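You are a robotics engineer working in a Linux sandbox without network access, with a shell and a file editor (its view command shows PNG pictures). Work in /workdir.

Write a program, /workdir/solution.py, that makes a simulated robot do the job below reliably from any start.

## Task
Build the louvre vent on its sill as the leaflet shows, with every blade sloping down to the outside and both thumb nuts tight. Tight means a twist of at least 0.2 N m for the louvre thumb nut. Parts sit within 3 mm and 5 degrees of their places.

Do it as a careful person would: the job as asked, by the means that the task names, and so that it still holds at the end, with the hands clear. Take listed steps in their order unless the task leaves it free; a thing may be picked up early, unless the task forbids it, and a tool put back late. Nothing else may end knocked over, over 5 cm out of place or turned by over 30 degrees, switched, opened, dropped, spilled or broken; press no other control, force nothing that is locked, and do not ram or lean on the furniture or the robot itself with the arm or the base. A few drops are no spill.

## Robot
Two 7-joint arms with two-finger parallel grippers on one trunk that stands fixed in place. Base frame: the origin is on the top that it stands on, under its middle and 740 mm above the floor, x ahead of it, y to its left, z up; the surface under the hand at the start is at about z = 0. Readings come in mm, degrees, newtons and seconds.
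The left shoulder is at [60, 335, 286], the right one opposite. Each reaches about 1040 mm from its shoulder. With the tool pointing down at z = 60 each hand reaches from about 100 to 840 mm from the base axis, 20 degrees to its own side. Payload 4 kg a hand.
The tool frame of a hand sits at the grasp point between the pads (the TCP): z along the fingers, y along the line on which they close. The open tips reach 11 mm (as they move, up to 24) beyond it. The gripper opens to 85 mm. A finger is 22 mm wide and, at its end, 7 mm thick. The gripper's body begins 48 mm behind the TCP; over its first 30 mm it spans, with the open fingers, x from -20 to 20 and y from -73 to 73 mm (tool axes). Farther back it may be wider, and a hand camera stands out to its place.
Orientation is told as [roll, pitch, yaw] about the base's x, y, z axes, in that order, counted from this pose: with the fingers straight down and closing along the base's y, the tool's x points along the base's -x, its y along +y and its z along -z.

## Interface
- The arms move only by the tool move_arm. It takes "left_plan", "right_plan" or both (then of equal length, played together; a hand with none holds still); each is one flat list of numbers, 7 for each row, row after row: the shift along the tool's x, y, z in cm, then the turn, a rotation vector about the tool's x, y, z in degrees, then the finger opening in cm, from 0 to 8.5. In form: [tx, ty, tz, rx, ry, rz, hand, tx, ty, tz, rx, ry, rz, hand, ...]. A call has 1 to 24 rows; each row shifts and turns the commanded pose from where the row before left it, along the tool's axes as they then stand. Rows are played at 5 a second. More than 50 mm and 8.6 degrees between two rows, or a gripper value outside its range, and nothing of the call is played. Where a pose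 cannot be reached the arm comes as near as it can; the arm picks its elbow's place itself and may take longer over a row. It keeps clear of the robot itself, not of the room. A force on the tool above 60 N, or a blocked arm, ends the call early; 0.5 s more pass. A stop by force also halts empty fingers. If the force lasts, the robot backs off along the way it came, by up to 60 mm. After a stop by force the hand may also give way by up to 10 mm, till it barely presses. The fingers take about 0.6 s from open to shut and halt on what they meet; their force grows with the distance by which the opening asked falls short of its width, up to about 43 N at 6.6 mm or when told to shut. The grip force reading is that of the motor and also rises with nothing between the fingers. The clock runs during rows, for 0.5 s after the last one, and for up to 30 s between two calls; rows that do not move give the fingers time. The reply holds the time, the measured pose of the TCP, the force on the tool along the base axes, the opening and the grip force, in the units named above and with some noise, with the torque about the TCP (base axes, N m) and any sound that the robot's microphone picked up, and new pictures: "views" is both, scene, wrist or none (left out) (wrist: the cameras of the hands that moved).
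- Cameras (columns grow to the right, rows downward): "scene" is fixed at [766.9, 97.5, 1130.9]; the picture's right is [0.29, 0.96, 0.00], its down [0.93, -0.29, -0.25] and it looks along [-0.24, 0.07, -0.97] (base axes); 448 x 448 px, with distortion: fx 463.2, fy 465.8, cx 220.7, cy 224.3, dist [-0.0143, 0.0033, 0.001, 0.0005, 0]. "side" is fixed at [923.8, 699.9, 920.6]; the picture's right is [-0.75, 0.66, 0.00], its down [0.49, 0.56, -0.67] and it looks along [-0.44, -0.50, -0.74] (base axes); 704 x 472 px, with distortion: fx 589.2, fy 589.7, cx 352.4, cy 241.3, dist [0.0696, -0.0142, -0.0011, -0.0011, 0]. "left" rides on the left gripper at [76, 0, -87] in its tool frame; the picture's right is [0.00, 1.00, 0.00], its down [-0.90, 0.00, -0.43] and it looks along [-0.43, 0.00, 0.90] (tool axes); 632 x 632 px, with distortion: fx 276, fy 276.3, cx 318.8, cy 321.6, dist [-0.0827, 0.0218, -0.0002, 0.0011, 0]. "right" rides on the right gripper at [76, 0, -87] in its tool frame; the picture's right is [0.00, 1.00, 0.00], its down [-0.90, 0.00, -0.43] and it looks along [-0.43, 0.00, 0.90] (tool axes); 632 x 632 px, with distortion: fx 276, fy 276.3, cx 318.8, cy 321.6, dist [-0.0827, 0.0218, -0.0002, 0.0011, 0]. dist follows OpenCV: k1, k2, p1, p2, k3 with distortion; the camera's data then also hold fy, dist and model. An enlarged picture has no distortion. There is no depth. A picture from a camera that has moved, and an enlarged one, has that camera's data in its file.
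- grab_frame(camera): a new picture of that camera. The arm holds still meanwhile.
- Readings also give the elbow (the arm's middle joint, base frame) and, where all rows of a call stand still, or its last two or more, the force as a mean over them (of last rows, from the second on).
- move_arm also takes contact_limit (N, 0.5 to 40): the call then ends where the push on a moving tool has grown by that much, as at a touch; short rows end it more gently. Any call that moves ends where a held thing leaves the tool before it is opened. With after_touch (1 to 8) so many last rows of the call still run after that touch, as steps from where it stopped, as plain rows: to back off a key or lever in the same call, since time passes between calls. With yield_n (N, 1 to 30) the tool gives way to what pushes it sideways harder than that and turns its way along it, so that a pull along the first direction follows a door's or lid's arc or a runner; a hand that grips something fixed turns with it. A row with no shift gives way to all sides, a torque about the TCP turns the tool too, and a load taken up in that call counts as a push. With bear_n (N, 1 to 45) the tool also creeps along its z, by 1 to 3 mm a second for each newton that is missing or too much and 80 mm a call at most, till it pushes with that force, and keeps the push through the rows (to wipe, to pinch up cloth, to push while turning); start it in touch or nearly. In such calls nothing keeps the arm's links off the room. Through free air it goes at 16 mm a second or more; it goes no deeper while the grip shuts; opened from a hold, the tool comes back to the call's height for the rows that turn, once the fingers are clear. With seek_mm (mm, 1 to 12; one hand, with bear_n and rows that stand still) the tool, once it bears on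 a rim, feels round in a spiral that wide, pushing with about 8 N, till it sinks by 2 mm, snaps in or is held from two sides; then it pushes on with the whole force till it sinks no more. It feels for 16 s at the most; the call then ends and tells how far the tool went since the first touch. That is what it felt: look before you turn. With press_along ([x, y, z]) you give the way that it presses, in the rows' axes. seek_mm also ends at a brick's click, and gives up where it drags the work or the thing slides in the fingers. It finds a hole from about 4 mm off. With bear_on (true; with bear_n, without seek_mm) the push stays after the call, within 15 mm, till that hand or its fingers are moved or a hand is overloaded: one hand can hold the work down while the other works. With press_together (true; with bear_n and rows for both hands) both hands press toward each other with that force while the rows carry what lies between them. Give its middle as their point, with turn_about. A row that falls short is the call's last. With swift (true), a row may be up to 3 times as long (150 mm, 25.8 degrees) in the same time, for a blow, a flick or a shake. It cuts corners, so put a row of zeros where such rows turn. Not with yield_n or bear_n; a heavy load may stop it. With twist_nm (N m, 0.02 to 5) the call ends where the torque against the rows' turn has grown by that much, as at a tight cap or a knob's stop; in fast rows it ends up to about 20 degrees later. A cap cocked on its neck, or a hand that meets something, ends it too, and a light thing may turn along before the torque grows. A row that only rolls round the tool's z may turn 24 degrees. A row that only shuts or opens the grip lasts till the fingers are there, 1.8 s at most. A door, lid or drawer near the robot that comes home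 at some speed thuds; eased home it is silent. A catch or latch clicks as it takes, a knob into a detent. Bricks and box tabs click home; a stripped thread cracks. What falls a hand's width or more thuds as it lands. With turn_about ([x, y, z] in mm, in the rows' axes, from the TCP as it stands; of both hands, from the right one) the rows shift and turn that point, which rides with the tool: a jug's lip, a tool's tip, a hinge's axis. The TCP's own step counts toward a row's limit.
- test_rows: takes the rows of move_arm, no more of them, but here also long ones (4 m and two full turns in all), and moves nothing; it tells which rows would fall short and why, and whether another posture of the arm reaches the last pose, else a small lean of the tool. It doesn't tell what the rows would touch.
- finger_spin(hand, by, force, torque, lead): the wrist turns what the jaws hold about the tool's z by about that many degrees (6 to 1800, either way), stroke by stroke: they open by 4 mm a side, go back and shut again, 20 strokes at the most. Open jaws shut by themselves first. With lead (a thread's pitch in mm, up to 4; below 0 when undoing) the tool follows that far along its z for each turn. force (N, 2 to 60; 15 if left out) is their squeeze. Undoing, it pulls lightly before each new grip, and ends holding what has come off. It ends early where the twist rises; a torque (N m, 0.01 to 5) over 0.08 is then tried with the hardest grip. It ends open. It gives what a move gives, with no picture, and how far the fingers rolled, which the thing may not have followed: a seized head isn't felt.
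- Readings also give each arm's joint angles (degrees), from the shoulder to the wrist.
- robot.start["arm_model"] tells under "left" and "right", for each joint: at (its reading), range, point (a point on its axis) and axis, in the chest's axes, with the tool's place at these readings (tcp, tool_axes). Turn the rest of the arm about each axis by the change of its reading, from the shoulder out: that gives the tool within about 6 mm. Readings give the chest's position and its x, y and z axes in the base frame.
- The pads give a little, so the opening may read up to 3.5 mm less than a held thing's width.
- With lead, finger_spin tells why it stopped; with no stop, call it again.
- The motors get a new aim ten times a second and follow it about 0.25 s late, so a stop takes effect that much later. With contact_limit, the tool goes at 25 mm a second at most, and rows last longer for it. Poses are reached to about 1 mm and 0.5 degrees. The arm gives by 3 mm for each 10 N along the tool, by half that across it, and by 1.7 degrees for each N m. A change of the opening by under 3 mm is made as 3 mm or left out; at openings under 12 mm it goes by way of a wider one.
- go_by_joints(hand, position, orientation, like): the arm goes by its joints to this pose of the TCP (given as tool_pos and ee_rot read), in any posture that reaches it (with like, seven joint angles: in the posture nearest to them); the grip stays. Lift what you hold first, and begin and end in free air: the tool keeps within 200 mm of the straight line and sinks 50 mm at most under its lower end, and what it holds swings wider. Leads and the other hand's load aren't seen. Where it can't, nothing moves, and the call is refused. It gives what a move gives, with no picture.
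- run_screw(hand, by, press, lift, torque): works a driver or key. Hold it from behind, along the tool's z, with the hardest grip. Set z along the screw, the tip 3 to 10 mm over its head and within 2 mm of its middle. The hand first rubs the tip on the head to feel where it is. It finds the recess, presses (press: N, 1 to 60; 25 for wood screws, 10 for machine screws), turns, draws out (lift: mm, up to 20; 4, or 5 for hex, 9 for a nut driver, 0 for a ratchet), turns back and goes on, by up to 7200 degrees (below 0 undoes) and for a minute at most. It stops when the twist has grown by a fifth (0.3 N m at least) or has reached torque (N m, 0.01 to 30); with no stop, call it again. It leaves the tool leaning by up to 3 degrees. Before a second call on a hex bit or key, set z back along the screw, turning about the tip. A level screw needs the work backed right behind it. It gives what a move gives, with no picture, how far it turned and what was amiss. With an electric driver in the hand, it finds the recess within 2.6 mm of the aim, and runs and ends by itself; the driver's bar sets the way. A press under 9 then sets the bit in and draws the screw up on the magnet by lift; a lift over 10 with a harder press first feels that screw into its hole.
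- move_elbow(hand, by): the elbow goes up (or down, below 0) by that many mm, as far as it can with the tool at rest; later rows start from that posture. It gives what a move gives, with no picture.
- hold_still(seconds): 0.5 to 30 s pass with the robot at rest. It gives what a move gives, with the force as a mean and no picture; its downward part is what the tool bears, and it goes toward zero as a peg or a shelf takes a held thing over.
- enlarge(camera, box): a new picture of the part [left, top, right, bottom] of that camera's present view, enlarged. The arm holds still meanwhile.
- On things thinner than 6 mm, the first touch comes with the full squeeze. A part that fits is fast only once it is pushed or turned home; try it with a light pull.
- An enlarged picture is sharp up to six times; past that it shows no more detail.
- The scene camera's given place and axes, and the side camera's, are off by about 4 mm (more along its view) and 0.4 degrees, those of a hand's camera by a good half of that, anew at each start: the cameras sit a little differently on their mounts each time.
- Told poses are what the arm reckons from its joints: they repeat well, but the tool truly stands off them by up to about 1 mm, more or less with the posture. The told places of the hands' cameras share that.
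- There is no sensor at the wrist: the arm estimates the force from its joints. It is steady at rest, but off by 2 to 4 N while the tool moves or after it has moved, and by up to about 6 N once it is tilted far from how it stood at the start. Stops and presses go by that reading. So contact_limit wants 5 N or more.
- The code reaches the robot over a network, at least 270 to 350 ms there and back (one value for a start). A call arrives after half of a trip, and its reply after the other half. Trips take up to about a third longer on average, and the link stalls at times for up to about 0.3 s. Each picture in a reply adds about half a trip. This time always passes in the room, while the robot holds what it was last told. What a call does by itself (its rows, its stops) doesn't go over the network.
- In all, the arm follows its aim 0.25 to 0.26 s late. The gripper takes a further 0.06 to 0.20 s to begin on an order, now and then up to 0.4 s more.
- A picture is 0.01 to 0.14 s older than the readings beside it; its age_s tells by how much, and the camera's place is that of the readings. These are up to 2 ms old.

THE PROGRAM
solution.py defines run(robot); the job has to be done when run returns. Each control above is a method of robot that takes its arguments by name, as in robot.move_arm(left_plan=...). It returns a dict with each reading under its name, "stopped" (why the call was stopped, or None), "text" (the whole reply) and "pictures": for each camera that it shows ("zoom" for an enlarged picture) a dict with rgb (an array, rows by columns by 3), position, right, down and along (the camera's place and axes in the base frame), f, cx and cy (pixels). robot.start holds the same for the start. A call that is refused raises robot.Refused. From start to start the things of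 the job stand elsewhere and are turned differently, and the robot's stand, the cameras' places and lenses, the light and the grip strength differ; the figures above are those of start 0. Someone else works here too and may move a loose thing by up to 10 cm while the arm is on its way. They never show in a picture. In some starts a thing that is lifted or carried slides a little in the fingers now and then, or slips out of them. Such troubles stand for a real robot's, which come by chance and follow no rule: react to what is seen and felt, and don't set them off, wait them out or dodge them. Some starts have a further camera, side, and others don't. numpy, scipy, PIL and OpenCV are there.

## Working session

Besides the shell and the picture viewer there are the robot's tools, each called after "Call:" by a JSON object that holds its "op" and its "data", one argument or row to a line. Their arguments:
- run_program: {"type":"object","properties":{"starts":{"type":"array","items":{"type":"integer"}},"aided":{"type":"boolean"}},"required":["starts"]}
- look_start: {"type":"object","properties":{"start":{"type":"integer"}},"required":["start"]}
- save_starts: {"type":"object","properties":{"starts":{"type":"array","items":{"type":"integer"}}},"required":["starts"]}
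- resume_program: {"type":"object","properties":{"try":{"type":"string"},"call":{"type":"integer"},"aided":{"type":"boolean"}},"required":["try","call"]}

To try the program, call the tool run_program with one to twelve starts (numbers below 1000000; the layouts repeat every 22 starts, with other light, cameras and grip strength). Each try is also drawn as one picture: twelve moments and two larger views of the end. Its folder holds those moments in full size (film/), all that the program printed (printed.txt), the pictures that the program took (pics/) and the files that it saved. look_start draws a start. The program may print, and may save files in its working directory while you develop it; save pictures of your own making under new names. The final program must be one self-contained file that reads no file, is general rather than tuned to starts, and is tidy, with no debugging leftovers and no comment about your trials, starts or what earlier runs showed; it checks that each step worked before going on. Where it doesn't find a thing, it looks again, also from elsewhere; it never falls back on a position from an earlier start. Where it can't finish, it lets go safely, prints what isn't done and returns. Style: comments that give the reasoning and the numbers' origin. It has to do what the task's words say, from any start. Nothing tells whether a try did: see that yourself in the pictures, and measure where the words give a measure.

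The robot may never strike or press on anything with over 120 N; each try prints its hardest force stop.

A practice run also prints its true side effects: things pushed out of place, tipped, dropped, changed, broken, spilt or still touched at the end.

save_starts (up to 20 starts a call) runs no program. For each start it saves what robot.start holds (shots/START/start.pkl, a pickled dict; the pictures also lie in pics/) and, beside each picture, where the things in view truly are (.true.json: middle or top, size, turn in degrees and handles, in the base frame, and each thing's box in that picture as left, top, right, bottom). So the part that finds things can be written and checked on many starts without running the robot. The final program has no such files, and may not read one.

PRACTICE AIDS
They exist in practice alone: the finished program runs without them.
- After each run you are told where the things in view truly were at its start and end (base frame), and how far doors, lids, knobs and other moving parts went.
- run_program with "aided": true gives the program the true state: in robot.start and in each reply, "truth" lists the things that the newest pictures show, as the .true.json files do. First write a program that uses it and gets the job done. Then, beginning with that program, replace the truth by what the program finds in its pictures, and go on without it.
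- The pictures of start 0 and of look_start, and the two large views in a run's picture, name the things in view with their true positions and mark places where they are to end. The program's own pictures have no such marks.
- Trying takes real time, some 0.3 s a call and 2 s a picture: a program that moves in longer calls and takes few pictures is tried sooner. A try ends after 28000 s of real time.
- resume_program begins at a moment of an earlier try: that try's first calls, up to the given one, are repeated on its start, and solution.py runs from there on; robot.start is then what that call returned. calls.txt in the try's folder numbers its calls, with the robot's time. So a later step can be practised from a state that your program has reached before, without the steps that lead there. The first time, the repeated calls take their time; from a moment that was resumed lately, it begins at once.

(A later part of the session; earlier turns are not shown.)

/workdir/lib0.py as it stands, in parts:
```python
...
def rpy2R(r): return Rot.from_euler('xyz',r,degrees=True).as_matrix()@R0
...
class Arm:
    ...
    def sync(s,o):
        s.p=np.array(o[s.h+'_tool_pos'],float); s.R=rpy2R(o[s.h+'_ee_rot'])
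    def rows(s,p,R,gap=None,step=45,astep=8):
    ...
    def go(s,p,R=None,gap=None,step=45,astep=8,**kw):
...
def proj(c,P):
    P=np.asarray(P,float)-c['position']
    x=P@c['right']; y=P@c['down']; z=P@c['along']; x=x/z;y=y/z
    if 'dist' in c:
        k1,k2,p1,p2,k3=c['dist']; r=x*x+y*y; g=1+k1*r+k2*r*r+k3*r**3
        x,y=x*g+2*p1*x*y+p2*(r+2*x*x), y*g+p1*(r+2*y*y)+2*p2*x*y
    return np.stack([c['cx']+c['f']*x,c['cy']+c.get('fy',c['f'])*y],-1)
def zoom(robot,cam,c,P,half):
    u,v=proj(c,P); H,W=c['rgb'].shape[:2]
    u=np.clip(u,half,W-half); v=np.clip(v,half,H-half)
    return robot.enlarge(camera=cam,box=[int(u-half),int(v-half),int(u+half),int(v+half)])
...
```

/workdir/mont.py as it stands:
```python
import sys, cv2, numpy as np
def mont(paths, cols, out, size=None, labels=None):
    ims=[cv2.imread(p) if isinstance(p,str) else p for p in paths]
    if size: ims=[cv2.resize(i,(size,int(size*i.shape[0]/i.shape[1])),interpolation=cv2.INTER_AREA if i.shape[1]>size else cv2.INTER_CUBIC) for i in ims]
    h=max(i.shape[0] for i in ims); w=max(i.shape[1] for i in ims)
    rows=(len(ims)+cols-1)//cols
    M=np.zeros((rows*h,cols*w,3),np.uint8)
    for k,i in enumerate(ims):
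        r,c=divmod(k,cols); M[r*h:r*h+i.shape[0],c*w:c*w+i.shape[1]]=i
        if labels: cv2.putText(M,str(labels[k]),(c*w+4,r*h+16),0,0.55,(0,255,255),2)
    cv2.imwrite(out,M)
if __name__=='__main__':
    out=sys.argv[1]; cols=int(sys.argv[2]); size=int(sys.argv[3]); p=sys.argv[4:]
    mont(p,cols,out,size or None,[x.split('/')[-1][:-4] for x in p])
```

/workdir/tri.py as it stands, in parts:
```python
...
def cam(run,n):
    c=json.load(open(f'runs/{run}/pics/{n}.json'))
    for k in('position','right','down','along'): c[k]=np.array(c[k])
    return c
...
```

Call:
{"op": "run_program", "data": {
  "starts": [0]
}}

```text
start 0: the program ran to its end; ended at 25 s after 21 calls; force stops 0; side effects: none; picture: runs/007_start0/film.png
truly, at the start (base frame, mm): blade holder middle [568.0, -8.0, 20.0], turned 81.0 degrees; blade holder middle [545.0, 348.0, 20.0], turned 82.0 degrees; louvre blade middle [577.0, 144.0, 31.0], turned 96.0 degrees; blade holder middle [546.0, -104.0, 20.0], turned 98.0 degrees; blade holder middle [572.0, 438.0, 20.0], turned 75.0 degrees; louvre blade middle [542.0, 140.0, 31.0], turned 96.0 degrees; blade holder middle [427.0, -37.0, 20.0], turned 76.0 degrees; blade holder middle [333.0, 381.0, 20.0], turned 125.0 degrees; louvre blade middle [508.0, 136.0, 31.0], turned 96.0 degrees; blade holder middle [490.0, -32.0, 20.0], turned 101.0 degrees; blade holder middle [425.0, 378.0, 20.0], turned 92.0 degrees; louvre blade middle [473.0, 132.0, 31.0], turned 96.0 degrees; louvre head middle [311.0, 529.0, 6.0], turned 163.0 degrees; jamb channel middle [358.0, -49.0, 80.0], turned 120.0 degrees; jamb channel middle [455.0, 296.0, 80.0], turned -81.0 degrees; louvre thumb nut middle [477.0, -140.0, 8.0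], turned 72.0 degrees
truly, at the end (base frame, mm): blade holder middle [568.0, -8.0, 20.0], turned 81.0 degrees; blade holder middle [545.0, 348.0, 20.0], turned 82.0 degrees; louvre blade middle [577.0, 144.0, 31.0], turned 96.0 degrees; blade holder middle [546.0, -104.0, 20.0], turned 98.0 degrees; blade holder middle [572.0, 438.0, 20.0], turned 75.0 degrees; louvre blade middle [542.0, 140.0, 31.0], turned 96.0 degrees; blade holder middle [427.0, -37.0, 20.0], turned 76.0 degrees; blade holder middle [333.0, 381.0, 20.0], turned 125.0 degrees; louvre blade middle [508.0, 136.0, 31.0], turned 96.0 degrees; blade holder middle [490.0, -32.0, 20.0], turned 101.0 degrees; blade holder middle [425.0, 378.0, 20.0], turned 92.0 degrees; louvre blade middle [473.0, 132.0, 31.0], turned 96.0 degrees; louvre head middle [311.0, 529.0, 6.0], turned 163.0 degrees; jamb channel middle [358.0, -49.0, 80.0], turned 120.0 degrees; jamb channel middle [455.0, 296.0, 80.0], turned -81.0 degrees; louvre thumb nut middle [477.0, -140.0, 8.0], turned 72.0 degrees
t -> [ 370 -280  380] [370.0, -279.6, 379.9] [0.1, 0.0, 0.0] [-1.7, 2.1, -1.8] 85.2 [6.1, 0.1, -2.7, 93.0, -0.1, 86.9, 171.1] 1.9
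[ 42.99676689   0.         -47.50883469]
left -> [565.3 371.5 344.2] [565.5, 371.6, 344.9] [42.8, -0.1, -47.4] [-0.3, -0.8, 0.1] 85.2 [-24.0, 16.8, -50.7, 102.0, 61.0, 62.7, 175.8] 4.3
left -> [565.3 371.5 344.2] [565.4, 371.3, 344.6] [42.8, -0.1, -47.3] [-0.1, -0.5, 0.3] 85.2 [-23.8, 16.8, -50.5, 102.1, 61.1, 62.8, 175.5] 5.3
left -> [565.3 371.5 344.2] [565.4, 371.3, 344.6] [42.8, -0.2, -47.3] [-0.1, -0.4, 0.4] 85.2 [-23.8, 16.8, -50.5, 102.1, 61.1, 62.8, 175.5] 6.3
[ 42.99676689   0.         -47.50883469]
left -> [565.3 371.5 344.2] [565.5, 370.9, 344.1] [43.2, 0.0, -47.3] [0.5, -0.6, 0.8] 40.4 [-23.3, 16.9, -50.4, 102.3, 61.7, 62.9, 175.0] 8.2
left -> [565.3 371.5 344.2] [565.5, 371.0, 344.2] [43.2, 0.0, -47.3] [0.3, -0.6, 0.6] 40.4 [-23.4, 16.9, -50.4, 102.3, 61.7, 62.9, 175.0] 9.2
left -> [565.3 371.5 344.2] [565.5, 371.0, 344.2] [43.2, 0.0, -47.3] [0.5, -0.6, 0.8] 40.4 [-23.4, 16.9, -50.4, 102.3, 61.7, 62.9, 175.0] 10.3
[-6.36110936e-15 -4.29967669e+01  4.24911653e+01]
left -> [565.3 371.5 344.2] [565.0, 372.0, 343.8] [-0.1, -43.1, 42.7] [-0.5, 1.6, 1.1] 40.4 [-15.1, 14.0, -38.2, 102.8, 57.6, 58.6, 87.9] 14.0
left -> [565.3 371.5 344.2] [564.9, 371.1, 343.9] [-0.1, -43.1, 42.6] [-0.1, 1.2, 1.3] 40.4 [-15.0, 14.0, -38.2, 102.8, 57.6, 58.6, 87.9] 15.0
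left -> [565.3 371.5 344.2] [564.9, 371.1, 343.9] [-0.1, -43.1, 42.6] [0.0, 1.3, 1.3] 40.4 [-15.0, 14.0, -38.2, 102.8, 57.6, 58.6, 87.9] 16.0
[-6.36110936e-15 -4.29967669e+01  4.24911653e+01]
left -> [565.3 371.5 344.2] [564.9, 371.1, 343.8] [-0.1, -43.1, 42.6] [-0.1, 1.4, 1.2] 3.2 [-15.0, 14.0, -38.2, 102.8, 57.6, 58.6, 87.9] 17.9
left -> [565.3 371.5 344.2] [564.9, 371.1, 343.9] [-0.1, -43.1, 42.6] [0.1, 1.4, 1.3] 3.2 [-15.0, 14.0, -38.2, 102.8, 57.6, 58.6, 87.9] 18.9
left -> [565.3 371.5 344.2] [564.9, 371.1, 343.8] [-0.1, -43.1, 42.6] [0.0, 1.4, 1.3] 3.2 [-15.0, 14.0, -38.2, 102.8, 57.6, 58.6, 87.9] 19.9
[-6.36110936e-15 -4.29967669e+01  4.24911653e+01]
left -> [565.3 371.5 344.2] [564.9, 371.2, 343.8] [-0.1, -43.1, 42.6] [0.1, 1.3, 1.2] 84.8 [-15.0, 14.0, -38.2, 102.8, 57.6, 58.6, 87.9] 22.2
left -> [565.3 371.5 344.2] [564.9, 371.2, 343.8] [-0.1, -43.1, 42.6] [0.1, 1.3, 1.2] 84.8 [-15.0, 14.0, -38.2, 102.8, 57.6, 58.6, 87.9] 23.2
left -> [565.3 371.5 344.2] [564.9, 371.2, 343.8] [-0.1, -43.1, 42.6] [-0.1, 1.3, 1.2] 84.8 [-15.0, 14.0, -38.2, 102.8, 57.6, 58.6, 87.9] 24.3
```

```bash
cd /workdir; cat > t2.py <<'EOF'
from lib0 import *
from mont import mont
log=pickle.load(open('runs/007_start0/grip.pkl','rb')); ims=[]
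for i,(p,r,g,c) in enumerate(log):
    if i==3: pass
    R=rpy2R(r); s=2.5
    a,b=np.meshgrid(np.arange(-110,110,1/s),np.arange(-200,40,1/s))
    T=np.stack([a,0*a,b],-1) if i<2 else np.stack([0*a,a,b],-1)
    uv=proj(c,T@R.T+p).astype('f4')
    im=cv2.remap(c['rgb'][...,::-1],uv[...,0],uv[...,1],cv2.INTER_CUBIC)
    im=(255*(im/255.)**.6).astype('u1').copy()
    for k in range(-100,101,20):
        x=int((k+110)*s); im[::3,x]=(0,255,255) if k else (0,0,255); cv2.putText(im,str(k),(x-10,595),0,.4,(255,255,255))
    for k in range(-200,40,20):
        y=int((k+200)*s); im[y,::3]=(0,255,255) if k else (0,0,255); cv2.putText(im,str(k),(2,y-2),0,.4,(255,255,255))
    ims.append(im)
mont([ims[1],ims[2],ims[3]],3,'v/a.png')
EOF
python3 t2.py
```

```text
(no output)
```

View /workdir/v/a.png

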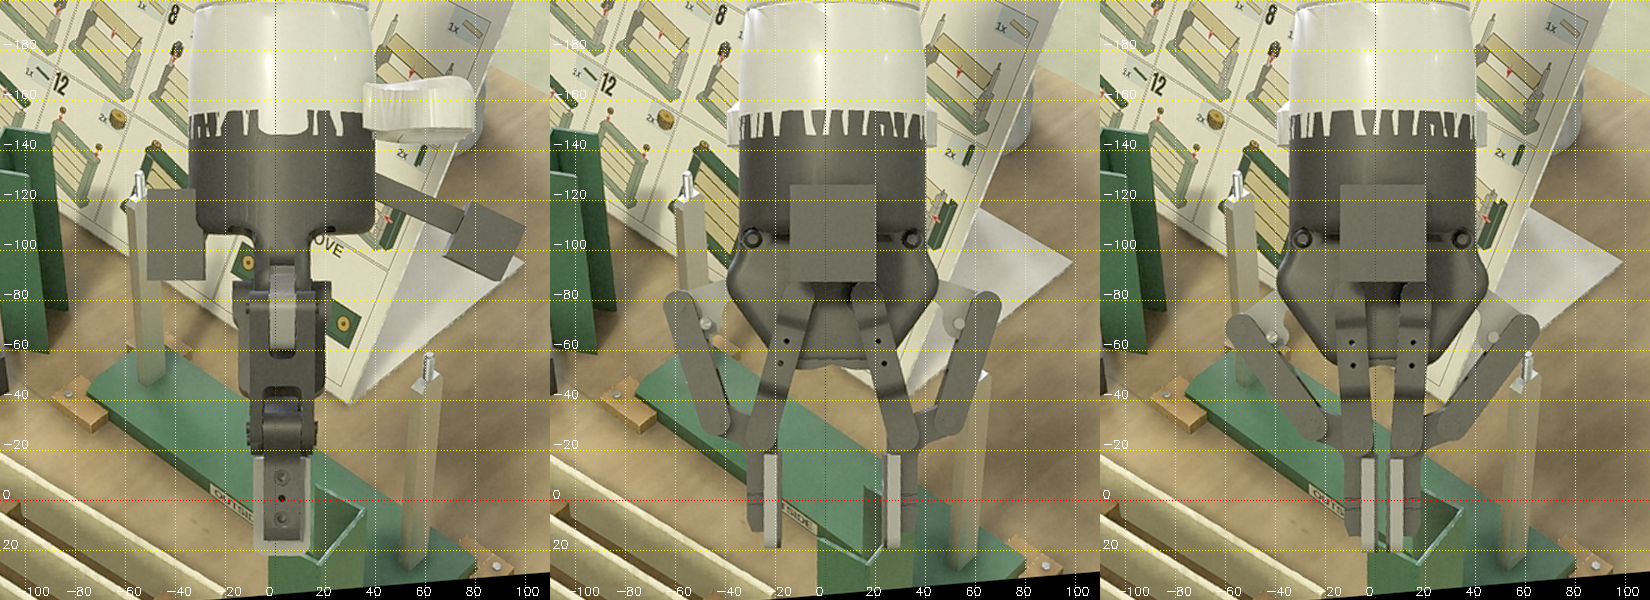

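```bash
cd /workdir; cat > t1.py <<'EOF'
from tri import *
he=np.zeros(6)
c=cam('003_start0','003_right')
uv=np.array([(96,144),(503,141),(428,339),(190,339)])
def corners(x):
    X,Y,a,W,H,t=x; u=np.array([np.cos(a),np.sin(a),0]); v=np.array([-u[1],u[0],0]); up=v*np.sin(t)+np.array([0,0,np.cos(t)]); o=np.array([X,Y,1])
    return np.array([o-u*W/2+up*H,o+u*W/2+up*H,o+u*W/2,o-u*W/2])
s=least_squares(lambda x:(proj(c,corners(x))-uv).ravel(),[220,-50,1.57,450,380,.4]); print(s.x,np.degrees(s.x[5]),s.fun.round(1)); print(corners(s.x).round())
EOF
python3 t1.py; python3 -c "
from mont import *
mont([f'shots/{i}/pics/000_side.png' for i in (1,2,6,7,9,15,17,19,22)],3,'v/a.png',size=620,labels=(1,2,6,7,9,15,17,19,22))"
```

```text
[264.78677113 -46.0365461    1.5685104  418.65658846 302.0993524
   0.51867335] 29.717793883535943 [ 0.6  0.2  0.7 -0.2 -1.2 -0.7 -1.   0.7]
[[ 115. -255.  263.]
 [ 116.  164.  263.]
 [ 265.  163.    1.]
 [ 264. -255.    1.]]
```

View /workdir/v/a.png

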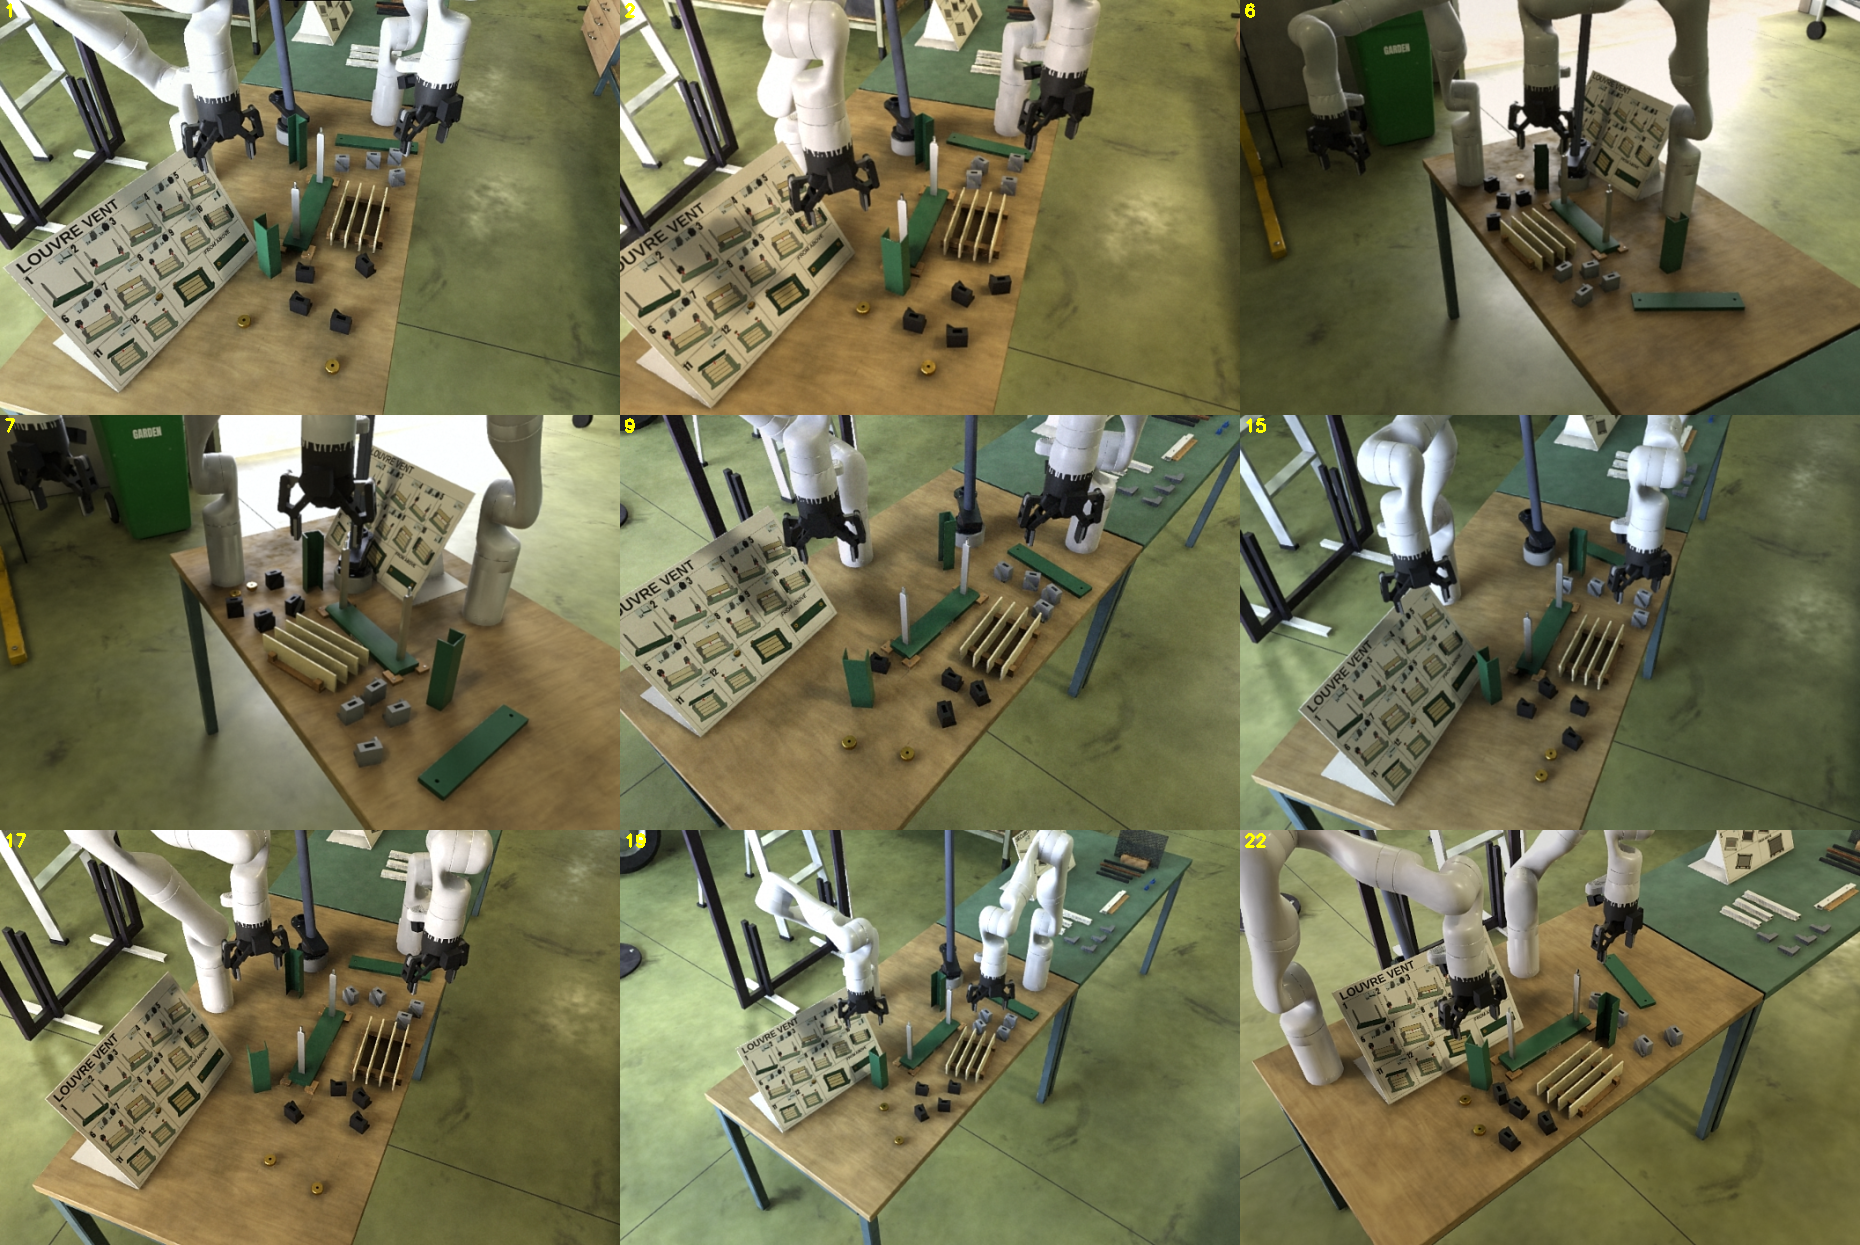

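```bash
cd /workdir
cat > kin0.py <<'EOF'
def rz(a): return Rot.from_euler('z',a,degrees=True).as_matrix()
def swing(A,az,rad,z,yaw,n=20,**kw):
    S=np.array([60,330 if A.h=='left' else -330]); d=A.p[:2]-S
    a0=np.degrees(np.arctan2(d[1],d[0])); r0=np.linalg.norm(d); z0=A.p[2]; y0=getattr(A,'yaw',0); rows=[]
    for t in np.linspace(0,1,n+1)[1:]:
        a=np.radians(a0+(az-a0)*t); r=r0+(rad-r0)*t
        rows+=A.rows([S[0]+r*np.cos(a),S[1]+r*np.sin(a),z0+(z-z0)*min(1,t*4)],rpy2R([0,0,y0+(yaw-y0)*t]))
    A.yaw=yaw
    for i in range(0,len(rows),24):
        o=A.r.move_arm(**{A.h+'_plan':[float(x) for r in rows[i:i+24] for x in r]},**(kw if i+24>=len(rows) else {}))
    print(A.h,np.round(A.p),o[A.h+'_tool_pos'],o[A.h+'_joint angles'],o['stopped'])
    if np.linalg.norm(A.p-o[A.h+'_tool_pos'])>6: A.sync(o); print('SHORT')
    return o
EOF
cat lib0.py kin0.py > solution.py; cat >> solution.py <<'EOF'
def run(robot):
    L=Arm(robot,'left'); Rr=Arm(robot,'right')
    swing(L,80,330,380,130); swing(Rr,-80,330,380,-130)
    c=robot.grab_frame(camera='scene')['pictures']['scene']
    for P in ([200,-200,0],[200,130,0],[250,430,0],[520,-260,0],[520,60,0],[520,380,0]):
        zoom(robot,'scene',c,P,90)
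    o=swing(L,-30,380,380,20,views='wrist')
    swing(L,80,330,380,130)
    o=swing(Rr,30,380,380,-20,views='wrist')
EOF
```

```text
(no output)
```

Call:
{"op": "run_program", "data": {
  "starts": [1,6]
}}

```text
start 1: the program ran to its end; ended at 33 s after 13 calls; force stops 0; side effects: none; picture: runs/008_start1/film.png
truly, at the start (base frame, mm): blade holder middle [574.0, -108.0, 20.0], turned 99.0 degrees; blade holder middle [353.0, 153.0, 20.0], turned 165.0 degrees; louvre blade middle [475.0, 4.0, 31.0], turned 135.0 degrees; blade holder middle [673.0, -238.0, 20.0], turned 133.0 degrees; blade holder middle [271.0, 207.0, 20.0], turned 136.0 degrees; louvre blade middle [450.0, -21.0, 31.0], turned 135.0 degrees; blade holder middle [524.0, -241.0, 20.0], turned 141.0 degrees; blade holder middle [218.0, 53.0, 20.0], turned 148.0 degrees; louvre blade middle [426.0, -46.0, 31.0], turned 135.0 degrees; blade holder middle [592.0, -289.0, 20.0], turned 128.0 degrees; blade holder middle [253.0, 140.0, 20.0], turned 146.0 degrees; louvre blade middle [401.0, -71.0, 31.0], turned 135.0 degrees; louvre head middle [172.0, 211.0, 6.0], turned -131.0 degrees; jamb channel middle [464.0, -302.0, 80.0], turned 102.0 degrees; jamb channel middle [141.0, -53.0, 80.0], turned -75.0 degrees; louvre thumb nut middle [745.0, -304.0, 8.0], turned 142.0 degrees
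truly, at the end (base frame, mm): blade holder middle [574.0, -108.0, 20.0], turned 99.0 degrees; blade holder middle [353.0, 153.0, 20.0], turned 165.0 degrees; louvre blade middle [475.0, 4.0, 31.0], turned 135.0 degrees; blade holder middle [673.0, -238.0, 20.0], turned 133.0 degrees; blade holder middle [271.0, 207.0, 20.0], turned 136.0 degrees; louvre blade middle [450.0, -21.0, 31.0], turned 135.0 degrees; blade holder middle [524.0, -241.0, 20.0], turned 141.0 degrees; blade holder middle [218.0, 53.0, 20.0], turned 148.0 degrees; louvre blade middle [426.0, -46.0, 31.0], turned 135.0 degrees; blade holder middle [592.0, -289.0, 20.0], turned 128.0 degrees; blade holder middle [253.0, 140.0, 20.0], turned 146.0 degrees; louvre blade middle [401.0, -71.0, 31.0], turned 135.0 degrees; louvre head middle [172.0, 211.0, 6.0], turned -131.0 degrees; jamb channel middle [464.0, -302.0, 80.0], turned 102.0 degrees; jamb channel middle [141.0, -53.0, 80.0], turned -75.0 degrees; louvre thumb nut middle [745.0, -304.0, 8.0], turned 142.0 degrees
left [117. 655. 380.] [117.7, 655.2, 380.3] [-55.4, 1.7, 25.9, 91.5, -0.8, 87.0, 131.1] None
right [ 117. -655.  380.] [117.4, -654.4, 379.7] [-145.4, 26.6, -98.0, 89.7, 26.2, 93.5, 98.2] None
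left [389. 140. 380.] [389.8, 139.9, 379.5] [8.6, 10.7, -26.5, 82.5, 4.9, 87.8, 125.3] None
left [117. 655. 380.] [116.5, 655.1, 379.5] [-54.5, 1.8, 27.1, 91.5, -0.9, 87.1, 131.6] None
right [ 389. -140.  380.] [389.3, -140.0, 379.7] [-21.7, 28.1, -84.3, 81.6, 28.1, 94.9, 100.5] None

start 6: the program ran to its end; ended at 31 s after 13 calls; force stops 0; side effects: none; picture: runs/008_start6/film.png
truly, at the start (base frame, mm): blade holder middle [298.0, -160.0, 20.0], turned 27.0 degrees; blade holder middle [458.0, 84.0, 20.0], turned 55.0 degrees; louvre blade middle [394.0, -48.0, 31.0], turned 50.0 degrees; blade holder middle [103.0, -240.0, 20.0], turned 57.0 degrees; blade holder middle [531.0, 152.0, 20.0], turned 61.0 degrees; louvre blade middle [367.0, -26.0, 31.0], turned 50.0 degrees; blade holder middle [153.0, -119.0, 20.0], turned 46.0 degrees; blade holder middle [429.0, 146.0, 20.0], turned 37.0 degrees; louvre blade middle [340.0, -4.0, 31.0], turned 50.0 degrees; blade holder middle [186.0, -172.0, 20.0], turned 7.0 degrees; blade holder middle [463.0, 205.0, 20.0], turned 40.0 degrees; louvre blade middle [313.0, 19.0, 31.0], turned 50.0 degrees; louvre head middle [469.0, 392.0, 6.0], turned 107.0 degrees; jamb channel middle [71.0, -87.0, 80.0], turned 22.0 degrees; jamb channel middle [347.0, 341.0, 80.0], turned -136.0 degrees; louvre thumb nut middle [21.0, -174.0, 8.0], turned 8.0 degrees
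truly, at the end (base frame, mm): blade holder middle [298.0, -160.0, 20.0], turned 27.0 degrees; blade holder middle [458.0, 84.0, 20.0], turned 55.0 degrees; louvre blade middle [394.0, -48.0, 31.0], turned 50.0 degrees; blade holder middle [103.0, -240.0, 20.0], turned 57.0 degrees; blade holder middle [531.0, 152.0, 20.0], turned 61.0 degrees; louvre blade middle [367.0, -26.0, 31.0], turned 50.0 degrees; blade holder middle [153.0, -119.0, 20.0], turned 46.0 degrees; blade holder middle [429.0, 146.0, 20.0], turned 37.0 degrees; louvre blade middle [340.0, -4.0, 31.0], turned 50.0 degrees; blade holder middle [186.0, -172.0, 20.0], turned 7.0 degrees; blade holder middle [463.0, 205.0, 20.0], turned 40.0 degrees; louvre blade middle [313.0, 19.0, 31.0], turned 50.0 degrees; louvre head middle [469.0, 392.0, 6.0], turned 107.0 degrees; jamb channel middle [71.0, -87.0, 80.0], turned 22.0 degrees; jamb channel middle [347.0, 341.0, 80.0], turned -136.0 degrees; louvre thumb nut middle [21.0, -174.0, 8.0], turned 8.0 degrees
left [117. 655. 380.] [117.4, 654.8, 380.0] [-69.7, 1.8, 11.4, 91.3, -0.8, 86.8, 130.9] None
right [ 117. -655.  380.] [117.4, -654.5, 380.1] [-18.9, 41.8, 121.1, 92.6, -37.2, 108.0, -175.2] None
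left [389. 140. 380.] [389.5, 140.0, 379.9] [-2.7, 13.0, -42.3, 81.9, 9.0, 88.7, 121.0] None
left [117. 655. 380.] [117.5, 654.7, 379.6] [-67.9, 1.8, 13.1, 91.4, -0.7, 86.8, 131.2] None
right [ 389. -140.  380.] [389.5, -138.8, 380.2] [80.1, 48.9, 119.3, 84.5, -46.3, 115.2, -174.1] None
```

```bash
cd /workdir; cat > kin1.py <<'EOF'
def unit(v):
    v = np.asarray(v, float)
    return v / np.linalg.norm(v, axis=-1, keepdims=True)
class Chain:
    def __init__(self, model, chest):
        self.at = np.array(model['at']); self.lo, self.hi = np.array(model['range']).T
        self.point = np.array(model['point']) + chest; self.axis = unit(model['axis'])
        self.tcp = np.array(model['tcp']) + chest
        self.tool = Rot.from_matrix(np.array(model['tool_axes']).T).as_matrix()
    def forward(self, q):
        q = np.atleast_2d(q); n = len(q)
        R = np.tile(np.eye(3), (n, 1, 1)); t = np.zeros((n, 3)); pts = []; axes = []
        turns = Rot.from_rotvec((np.radians(q - self.at)[..., None] * self.axis).reshape(-1, 3)).as_matrix().reshape(n, 7, 3, 3)
        for j in range(7):
            pts.append(R @ self.point[j] + t); axes.append(R @ self.axis[j])
            R = R @ turns[:, j]; t = pts[-1] - R @ self.point[j]
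        return R @ self.tcp + t, R @ self.tool, np.stack(pts, 1), np.stack(axes, 1)
    def ik(self,p,R,q,q3=0):
        q=np.array(q,float); q[2]=q3
        for i in range(100):
            P,Rr,pts,ax=[a[0] for a in self.forward(q)]
            e=np.r_[(p-P)/300,Rot.from_matrix(R@Rr.T).as_rotvec()]
            J=np.c_[np.cross(ax,P-pts)/300,ax].T; J[:,2]=0
            q+=np.clip(np.degrees(J.T@np.linalg.solve(J@J.T+1e-3*np.eye(6),e)),-15,15)
        return (q+180)%360-180
EOF
cat lib0.py kin0.py kin1.py > solution.py; cat >> solution.py <<'EOF'
def run(robot):
    for h,s in(('left',1),('right',-1)):
        A=Arm(robot,h); K=Chain(robot.start['arm_model'][h],np.array(robot.start['chest position']))
        print(h,K.at,K.forward(np.zeros(7))[2].round().tolist(),K.forward(np.zeros(7))[3].round(1).tolist(),K.forward(np.zeros(7))[1].round(1).tolist())
        def gj(p,rpy,q3=0):
            q=K.ik(np.array(p,float),rpy2R(rpy),[0,10,0,90,0,80,0],q3)
            o=robot.go_by_joints(hand=h,position=p,orientation=rpy,like=q.tolist()); A.sync(o)
            print('GJ',q.round(1),o[h+'_joint angles'],o[h+'_tool_pos'],o[h+'_ee_rot'],o['time_s'],K.forward(o[h+'_joint angles'])[0].round(1))
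        gj([400,s*300,380],[0,0,s*180])
        for k in range(3): A.go([400,s*300,380-20*k])
        for k in range(3): A.go([400,s*300,380-20*k],[0,0,s*(180-45*k)])
        gj([400,s*300,380],[0,0,s*90],s*40)
        for k in range(3): A.go([400,s*300,380-40*k])
        gj([117,s*655,380],[0,0,s*180])
        for k in range(3): A.go([117,s*655,380-20*k])
EOF
```

```text
(no output)
```

Call:
{"op": "run_program", "data": {
  "starts": [1]
}}

```text
start 1: the program ran to its end; ended at 61 s after 30 calls; force stops 0; side effects: none; picture: runs/009_start1/film.png
truly, at the start (base frame, mm): blade holder middle [574.0, -108.0, 20.0], turned 99.0 degrees; blade holder middle [353.0, 153.0, 20.0], turned 165.0 degrees; louvre blade middle [475.0, 4.0, 31.0], turned 135.0 degrees; blade holder middle [673.0, -238.0, 20.0], turned 133.0 degrees; blade holder middle [271.0, 207.0, 20.0], turned 136.0 degrees; louvre blade middle [450.0, -21.0, 31.0], turned 135.0 degrees; blade holder middle [524.0, -241.0, 20.0], turned 141.0 degrees; blade holder middle [218.0, 53.0, 20.0], turned 148.0 degrees; louvre blade middle [426.0, -46.0, 31.0], turned 135.0 degrees; blade holder middle [592.0, -289.0, 20.0], turned 128.0 degrees; blade holder middle [253.0, 140.0, 20.0], turned 146.0 degrees; louvre blade middle [401.0, -71.0, 31.0], turned 135.0 degrees; louvre head middle [172.0, 211.0, 6.0], turned -131.0 degrees; jamb channel middle [464.0, -302.0, 80.0], turned 102.0 degrees; jamb channel middle [141.0, -53.0, 80.0], turned -75.0 degrees; louvre thumb nut middle [745.0, -304.0, 8.0], turned 142.0 degrees
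truly, at the end (base frame, mm): blade holder middle [574.0, -108.0, 20.0], turned 99.0 degrees; blade holder middle [353.0, 153.0, 20.0], turned 165.0 degrees; louvre blade middle [475.0, 4.0, 31.0], turned 135.0 degrees; blade holder middle [673.0, -238.0, 20.0], turned 133.0 degrees; blade holder middle [271.0, 207.0, 20.0], turned 136.0 degrees; louvre blade middle [450.0, -21.0, 31.0], turned 135.0 degrees; blade holder middle [524.0, -241.0, 20.0], turned 141.0 degrees; blade holder middle [218.0, 53.0, 20.0], turned 148.0 degrees; louvre blade middle [426.0, -46.0, 31.0], turned 135.0 degrees; blade holder middle [592.0, -289.0, 20.0], turned 128.0 degrees; blade holder middle [253.0, 140.0, 20.0], turned 146.0 degrees; louvre blade middle [401.0, -71.0, 31.0], turned 135.0 degrees; louvre head middle [172.0, 211.0, 6.0], turned -131.0 degrees; jamb channel middle [464.0, -302.0, 80.0], turned 102.0 degrees; jamb channel middle [141.0, -53.0, 80.0], turned -75.0 degrees; louvre thumb nut middle [745.0, -304.0, 8.0], turned 142.0 degrees
88.85 139.76] [[[60.0, -330.0, 158.0], [60.0, -335.0, 286.0], [60.0, -342.0, 496.0], [60.0, -336.0, 707.0], [60.0, -329.0, 915.0], [60.0, -329.0, 1021.0], [60.0, -329.0, 1188.0]]] [[[0.0, 0.0, 1.0], [-0.0, 1.0, 0.0], [-0.0, 0.0, -1.0], [0.0, 1.0, 0.0], [0.0, -0.0, -1.0], [0.0, 1.0, -0.0], [0.0, -0.0, -1.0]]] [[[-1.0, -0.0, -0.0], [0.0, -1.0, 0.0], [-0.0, 0.0, 1.0]]]
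GJ [ 4.8  3.7  0.  89.2  0.  87.1 -4.8] [-2.4, 4.1, -8.1, 88.9, 0.7, 87.1, -5.5] [400.1, -299.6, 379.9] [0.1, -0.1, -179.8] 40.4 [[ 400.4 -299.5  379.9]]
right -> [ 400 -300  380] [400.3, -300.5, 380.0] [0.1, -0.1, -179.8] [-0.5, 1.1, -0.9] 85.0 [-2.5, 4.1, -8.0, 88.9, 0.7, 87.1, -5.3] 41.5
right -> [ 400 -300  360] [399.5, -300.5, 360.3] [0.1, -0.1, -179.8] [-0.2, 0.9, -0.3] 85.0 [-2.6, 4.2, -8.1, 92.3, 0.7, 83.6, -5.3] 42.5
right -> [ 400 -300  340] [399.7, -300.8, 339.5] [0.1, -0.1, -179.8] [-1.2, 1.6, 0.9] 85.0 [-2.6, 4.7, -8.1, 95.6, 0.8, 79.9, -5.4] 43.5
right -> [ 400 -300  380] [399.7, -301.0, 380.2] [0.1, 0.0, 179.7] [-1.0, 1.0, -0.8] 85.0 [-2.5, 3.9, -7.8, 89.1, 0.6, 87.1, -5.7] 44.6
right -> [ 400 -300  360] [400.5, -300.5, 360.2] [-0.1, -0.1, -135.3] [0.9, 2.0, -0.2] 85.0 [-4.4, 4.4, -9.9, 92.2, 0.7, 83.6, 39.2] 46.6
right -> [ 400 -300  340] [400.0, -300.6, 340.2] [0.1, 0.1, -90.1] [-0.3, 0.4, -0.4] 85.0 [-6.5, 4.7, -12.2, 95.6, 1.0, 79.7, 84.0] 48.7
GJ [-30.9   6.1 -40.   88.2   3.9  87.2  80.8] [-29.7, 5.9, -38.5, 88.2, 3.7, 87.2, 81.1] [399.5, -300.4, 380.2] [0.0, 0.0, -90.0] 50.9 [[ 400.  -300.7  380.2]]
right -> [ 400 -300  380] [400.5, -299.8, 380.0] [-0.1, 0.0, -89.9] [0.9, 1.2, -1.0] 85.0 [-29.4, 6.1, -38.5, 88.1, 3.8, 87.2, 81.0] 51.9
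right -> [ 400 -300  340] [400.6, -299.5, 339.8] [-0.2, -0.1, -89.9] [0.5, 1.2, -0.2] 85.0 [-28.9, 6.9, -38.2, 94.7, 4.4, 80.1, 80.2] 53.0
right -> [ 400 -300  300] [399.9, -299.7, 300.0] [-0.1, -0.1, -89.9] [0.4, 0.7, 1.2] 85.0 [-28.2, 8.4, -37.9, 100.8, 5.4, 72.8, 79.1] 54.0
GJ [-80.3   2.2   0.   90.9   0.   86.9  80.3] [-73.0, 2.1, 7.9, 91.0, -0.5, 87.1, 81.0] [116.7, -655.1, 379.8] [-0.2, 0.1, -179.9] 57.4 [[ 116.6 -654.9  379.8]]
right -> [ 117 -655  380] [117.1, -655.1, 379.6] [-0.2, 0.1, -179.9] [-0.4, 1.2, 0.0] 85.0 [-72.9, 2.1, 7.8, 91.0, -0.4, 87.0, 80.9] 58.4
right -> [ 117 -655  360] [116.9, -654.5, 360.4] [-0.2, 0.1, -179.9] [-0.1, 1.5, 0.7] 85.0 [-72.8, 2.3, 8.0, 94.4, -0.4, 83.5, 81.0] 59.5
right -> [ 117 -655  340] [116.8, -655.0, 340.2] [-0.2, 0.1, -179.9] [-0.8, 1.5, 0.9] 85.0 [-72.7, 2.7, 8.2, 97.6, -0.5, 79.9, 81.1] 60.5
```

Call:
{"op": "save_starts", "data": {
  "starts": [100,101,102,103,104,105,106,107,108,109,110,111,112,113,114,115,116,117,118,119]
}}

```text
shots/100: start.pkl, pics/000_scene.true.json, pics/000_right.true.json, pics/000_left.true.json, pics/000_side.true.json
shots/101: start.pkl, pics/000_scene.true.json, pics/000_right.true.json, pics/000_left.true.json, pics/000_side.true.json
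shots/102: start.pkl, pics/000_scene.true.json, pics/000_right.true.json, pics/000_left.true.json, pics/000_side.true.json
shots/103: start.pkl, pics/000_scene.true.json, pics/000_right.true.json, pics/000_left.true.json, pics/000_side.true.json
shots/104: start.pkl, pics/000_scene.true.json, pics/000_right.true.json, pics/000_left.true.json, pics/000_side.true.json
shots/105: start.pkl, pics/000_scene.true.json, pics/000_right.true.json, pics/000_left.true.json, pics/000_side.true.json
shots/106: start.pkl, pics/000_scene.true.json, pics/000_right.true.json, pics/000_left.true.json, pics/000_side.true.json
shots/107: start.pkl, pics/000_scene.true.json, pics/000_right.true.json, pics/000_left.true.json, pics/000_side.true.json
shots/108: start.pkl, pics/000_scene.true.json, pics/000_right.true.json, pics/000_left.true.json, pics/000_side.true.json
shots/109: start.pkl, pics/000_scene.true.json, pics/000_right.true.json, pics/000_left.true.json, pics/000_side.true.json
shots/110: start.pkl, pics/000_scene.true.json, pics/000_right.true.json, pics/000_left.true.json, pics/000_side.true.json
shots/111: start.pkl, pics/000_scene.true.json, pics/000_right.true.json, pics/000_left.true.json, pics/000_side.true.json
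shots/112: start.pkl, pics/000_scene.true.json, pics/000_right.true.json, pics/000_left.true.json, pics/000_side.true.json
shots/113: start.pkl, pics/000_scene.true.json, pics/000_right.true.json, pics/000_left.true.json, pics/000_side.true.json
shots/114: start.pkl, pics/000_scene.true.json, pics/000_right.true.json, pics/000_left.true.json, pics/000_side.true.json
shots/115: start.pkl, pics/000_scene.true.json, pics/000_right.true.json, pics/000_left.true.json, pics/000_side.true.json
shots/116: start.pkl, pics/000_scene.true.json, pics/000_right.true.json, pics/000_left.true.json, pics/000_side.true.json
shots/117: start.pkl, pics/000_scene.true.json, pics/000_right.true.json, pics/000_left.true.json, pics/000_side.true.json
shots/118: start.pkl, pics/000_scene.true.json, pics/000_right.true.json, pics/000_left.true.json, pics/000_side.true.json
shots/119: start.pkl, pics/000_scene.true.json, pics/000_right.true.json, pics/000_left.true.json, pics/000_side.true.json
```

```bash
cd /workdir; cat > data.py <<'EOF'
import json,glob,pickle,os,numpy as np
STARTS=sorted(int(d) for d in os.listdir('/workdir/shots'))
def load(i):
    s=pickle.load(open(f'/workdir/shots/{i}/start.pkl','rb')); T={}
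    for f in glob.glob(f'/workdir/shots/{i}/pics/*.true.json'):
        for t in json.load(open(f))['things']: T[(t['name'],tuple(t['centre']))]=t
    return s,list(T.values())
def runpic(run,n):
    import cv2
    c=json.load(open(f'/workdir/runs/{run}/pics/{n}.json'))
    for k in('position','right','down','along'): c[k]=np.array(c[k])
    c['rgb']=cv2.imread(f'/workdir/runs/{run}/pics/{n}.png')[...,::-1].copy()
    return c
EOF
cat > t3.py <<'EOF'
from data import *; from lib0 import *
def logimg(c): return np.log(cv2.GaussianBlur(c['rgb'].astype('f4'),(0,0),.7)+6)
def tref(c,L):
    X,Y=np.meshgrid(np.arange(60,620,6.),np.arange(-350,400,6.)); uv=proj(c,np.c_[X.ravel(),Y.ravel(),0*X.ravel()]).round().astype(int)
    H,W=L.shape[:2]; ok=(uv>=0).all(1)&(uv[:,0]<W)&(uv[:,1]<H); v=L[uv[ok,1],uv[ok,0]]
    w=(v[:,0]-v[:,1])*2+(v[:,1]-v[:,2]); v=v[w>np.percentile(w,65)]
    return np.median(v,0)
S={}
for i in STARTS:
    s,T=load(i)
    for cam in('scene','left','right'):
        c=s['pictures'][cam]; L=logimg(c); ref=tref(c,L); S.setdefault('ref',[]).append([ref[1],ref[0]-ref[1],ref[2]-ref[1]])
        for t in json.load(open(f'shots/{i}/pics/000_{cam}.true.json'))['things']:
            a=np.radians(t['yaw']); X=np.array([np.cos(a),np.sin(a),0]); Y=np.array([-X[1],X[0],0]); p=np.array(t['centre']); p[2]=t['foot_top_z'][1]
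            n=t['name']
            if 'holder' in n: p=p+Y*15
            if 'nut' in n: p=p+Y*8
            if 'chan' in n: p=p-X*15-[0,0,30]
            u,v=proj(c,p).round().astype(int)
            if 0<=u<L.shape[1] and 0<=v<L.shape[0]:
                d=L[v,u]-ref
                if 'holder' in n: n+=' grey' if d[1]>-.35 else ' black'
                S.setdefault(n,[]).append([d[1],d[0]-d[1],d[2]-d[1]])
for k,v in S.items(): print(k,len(v)); print(np.percentile(v,[2,10,50,90,98],axis=0).T.round(2))
EOF
python3 t3.py
```

```text
ref 132
[[ 4.31  4.43  4.61  4.84  4.94]
 [ 0.09  0.12  0.16  0.22  0.24]
 [-0.54 -0.51 -0.44 -0.37 -0.34]]
blade holder black 404
[[-1.69 -1.25 -0.79 -0.46 -0.37]
 [-0.36 -0.2  -0.16 -0.09 -0.03]
 [ 0.01  0.19  0.34  0.45  0.49]]
blade holder grey 450
[[-0.33 -0.25  0.21  0.42  0.53]
 [-0.22 -0.21 -0.18 -0.07 -0.02]
 [ 0.05  0.16  0.39  0.46  0.5 ]]
louvre blade 475
[[-1.08 -0.46  0.41  0.7   0.85]
 [-0.17 -0.15 -0.11 -0.01  0.05]
 [-0.18 -0.04  0.18  0.26  0.34]]
louvre head 57
[[-0.33 -0.27 -0.17  0.23  0.63]
 [-0.75 -0.74 -0.69 -0.43 -0.16]
 [ 0.05  0.06  0.1   0.2   0.46]]
jamb channel 154
[[-1.4  -1.16 -0.54  0.15  0.51]
 [-0.79 -0.73 -0.5  -0.16 -0.07]
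 [-0.14 -0.09  0.07  0.2   0.33]]
louvre thumb nut 123
[[-1.2  -0.35  0.04  0.6   0.88]
 [-0.39 -0.07  0.03  0.07  0.09]
 [-0.71 -0.63 -0.35  0.01  0.37]]
```

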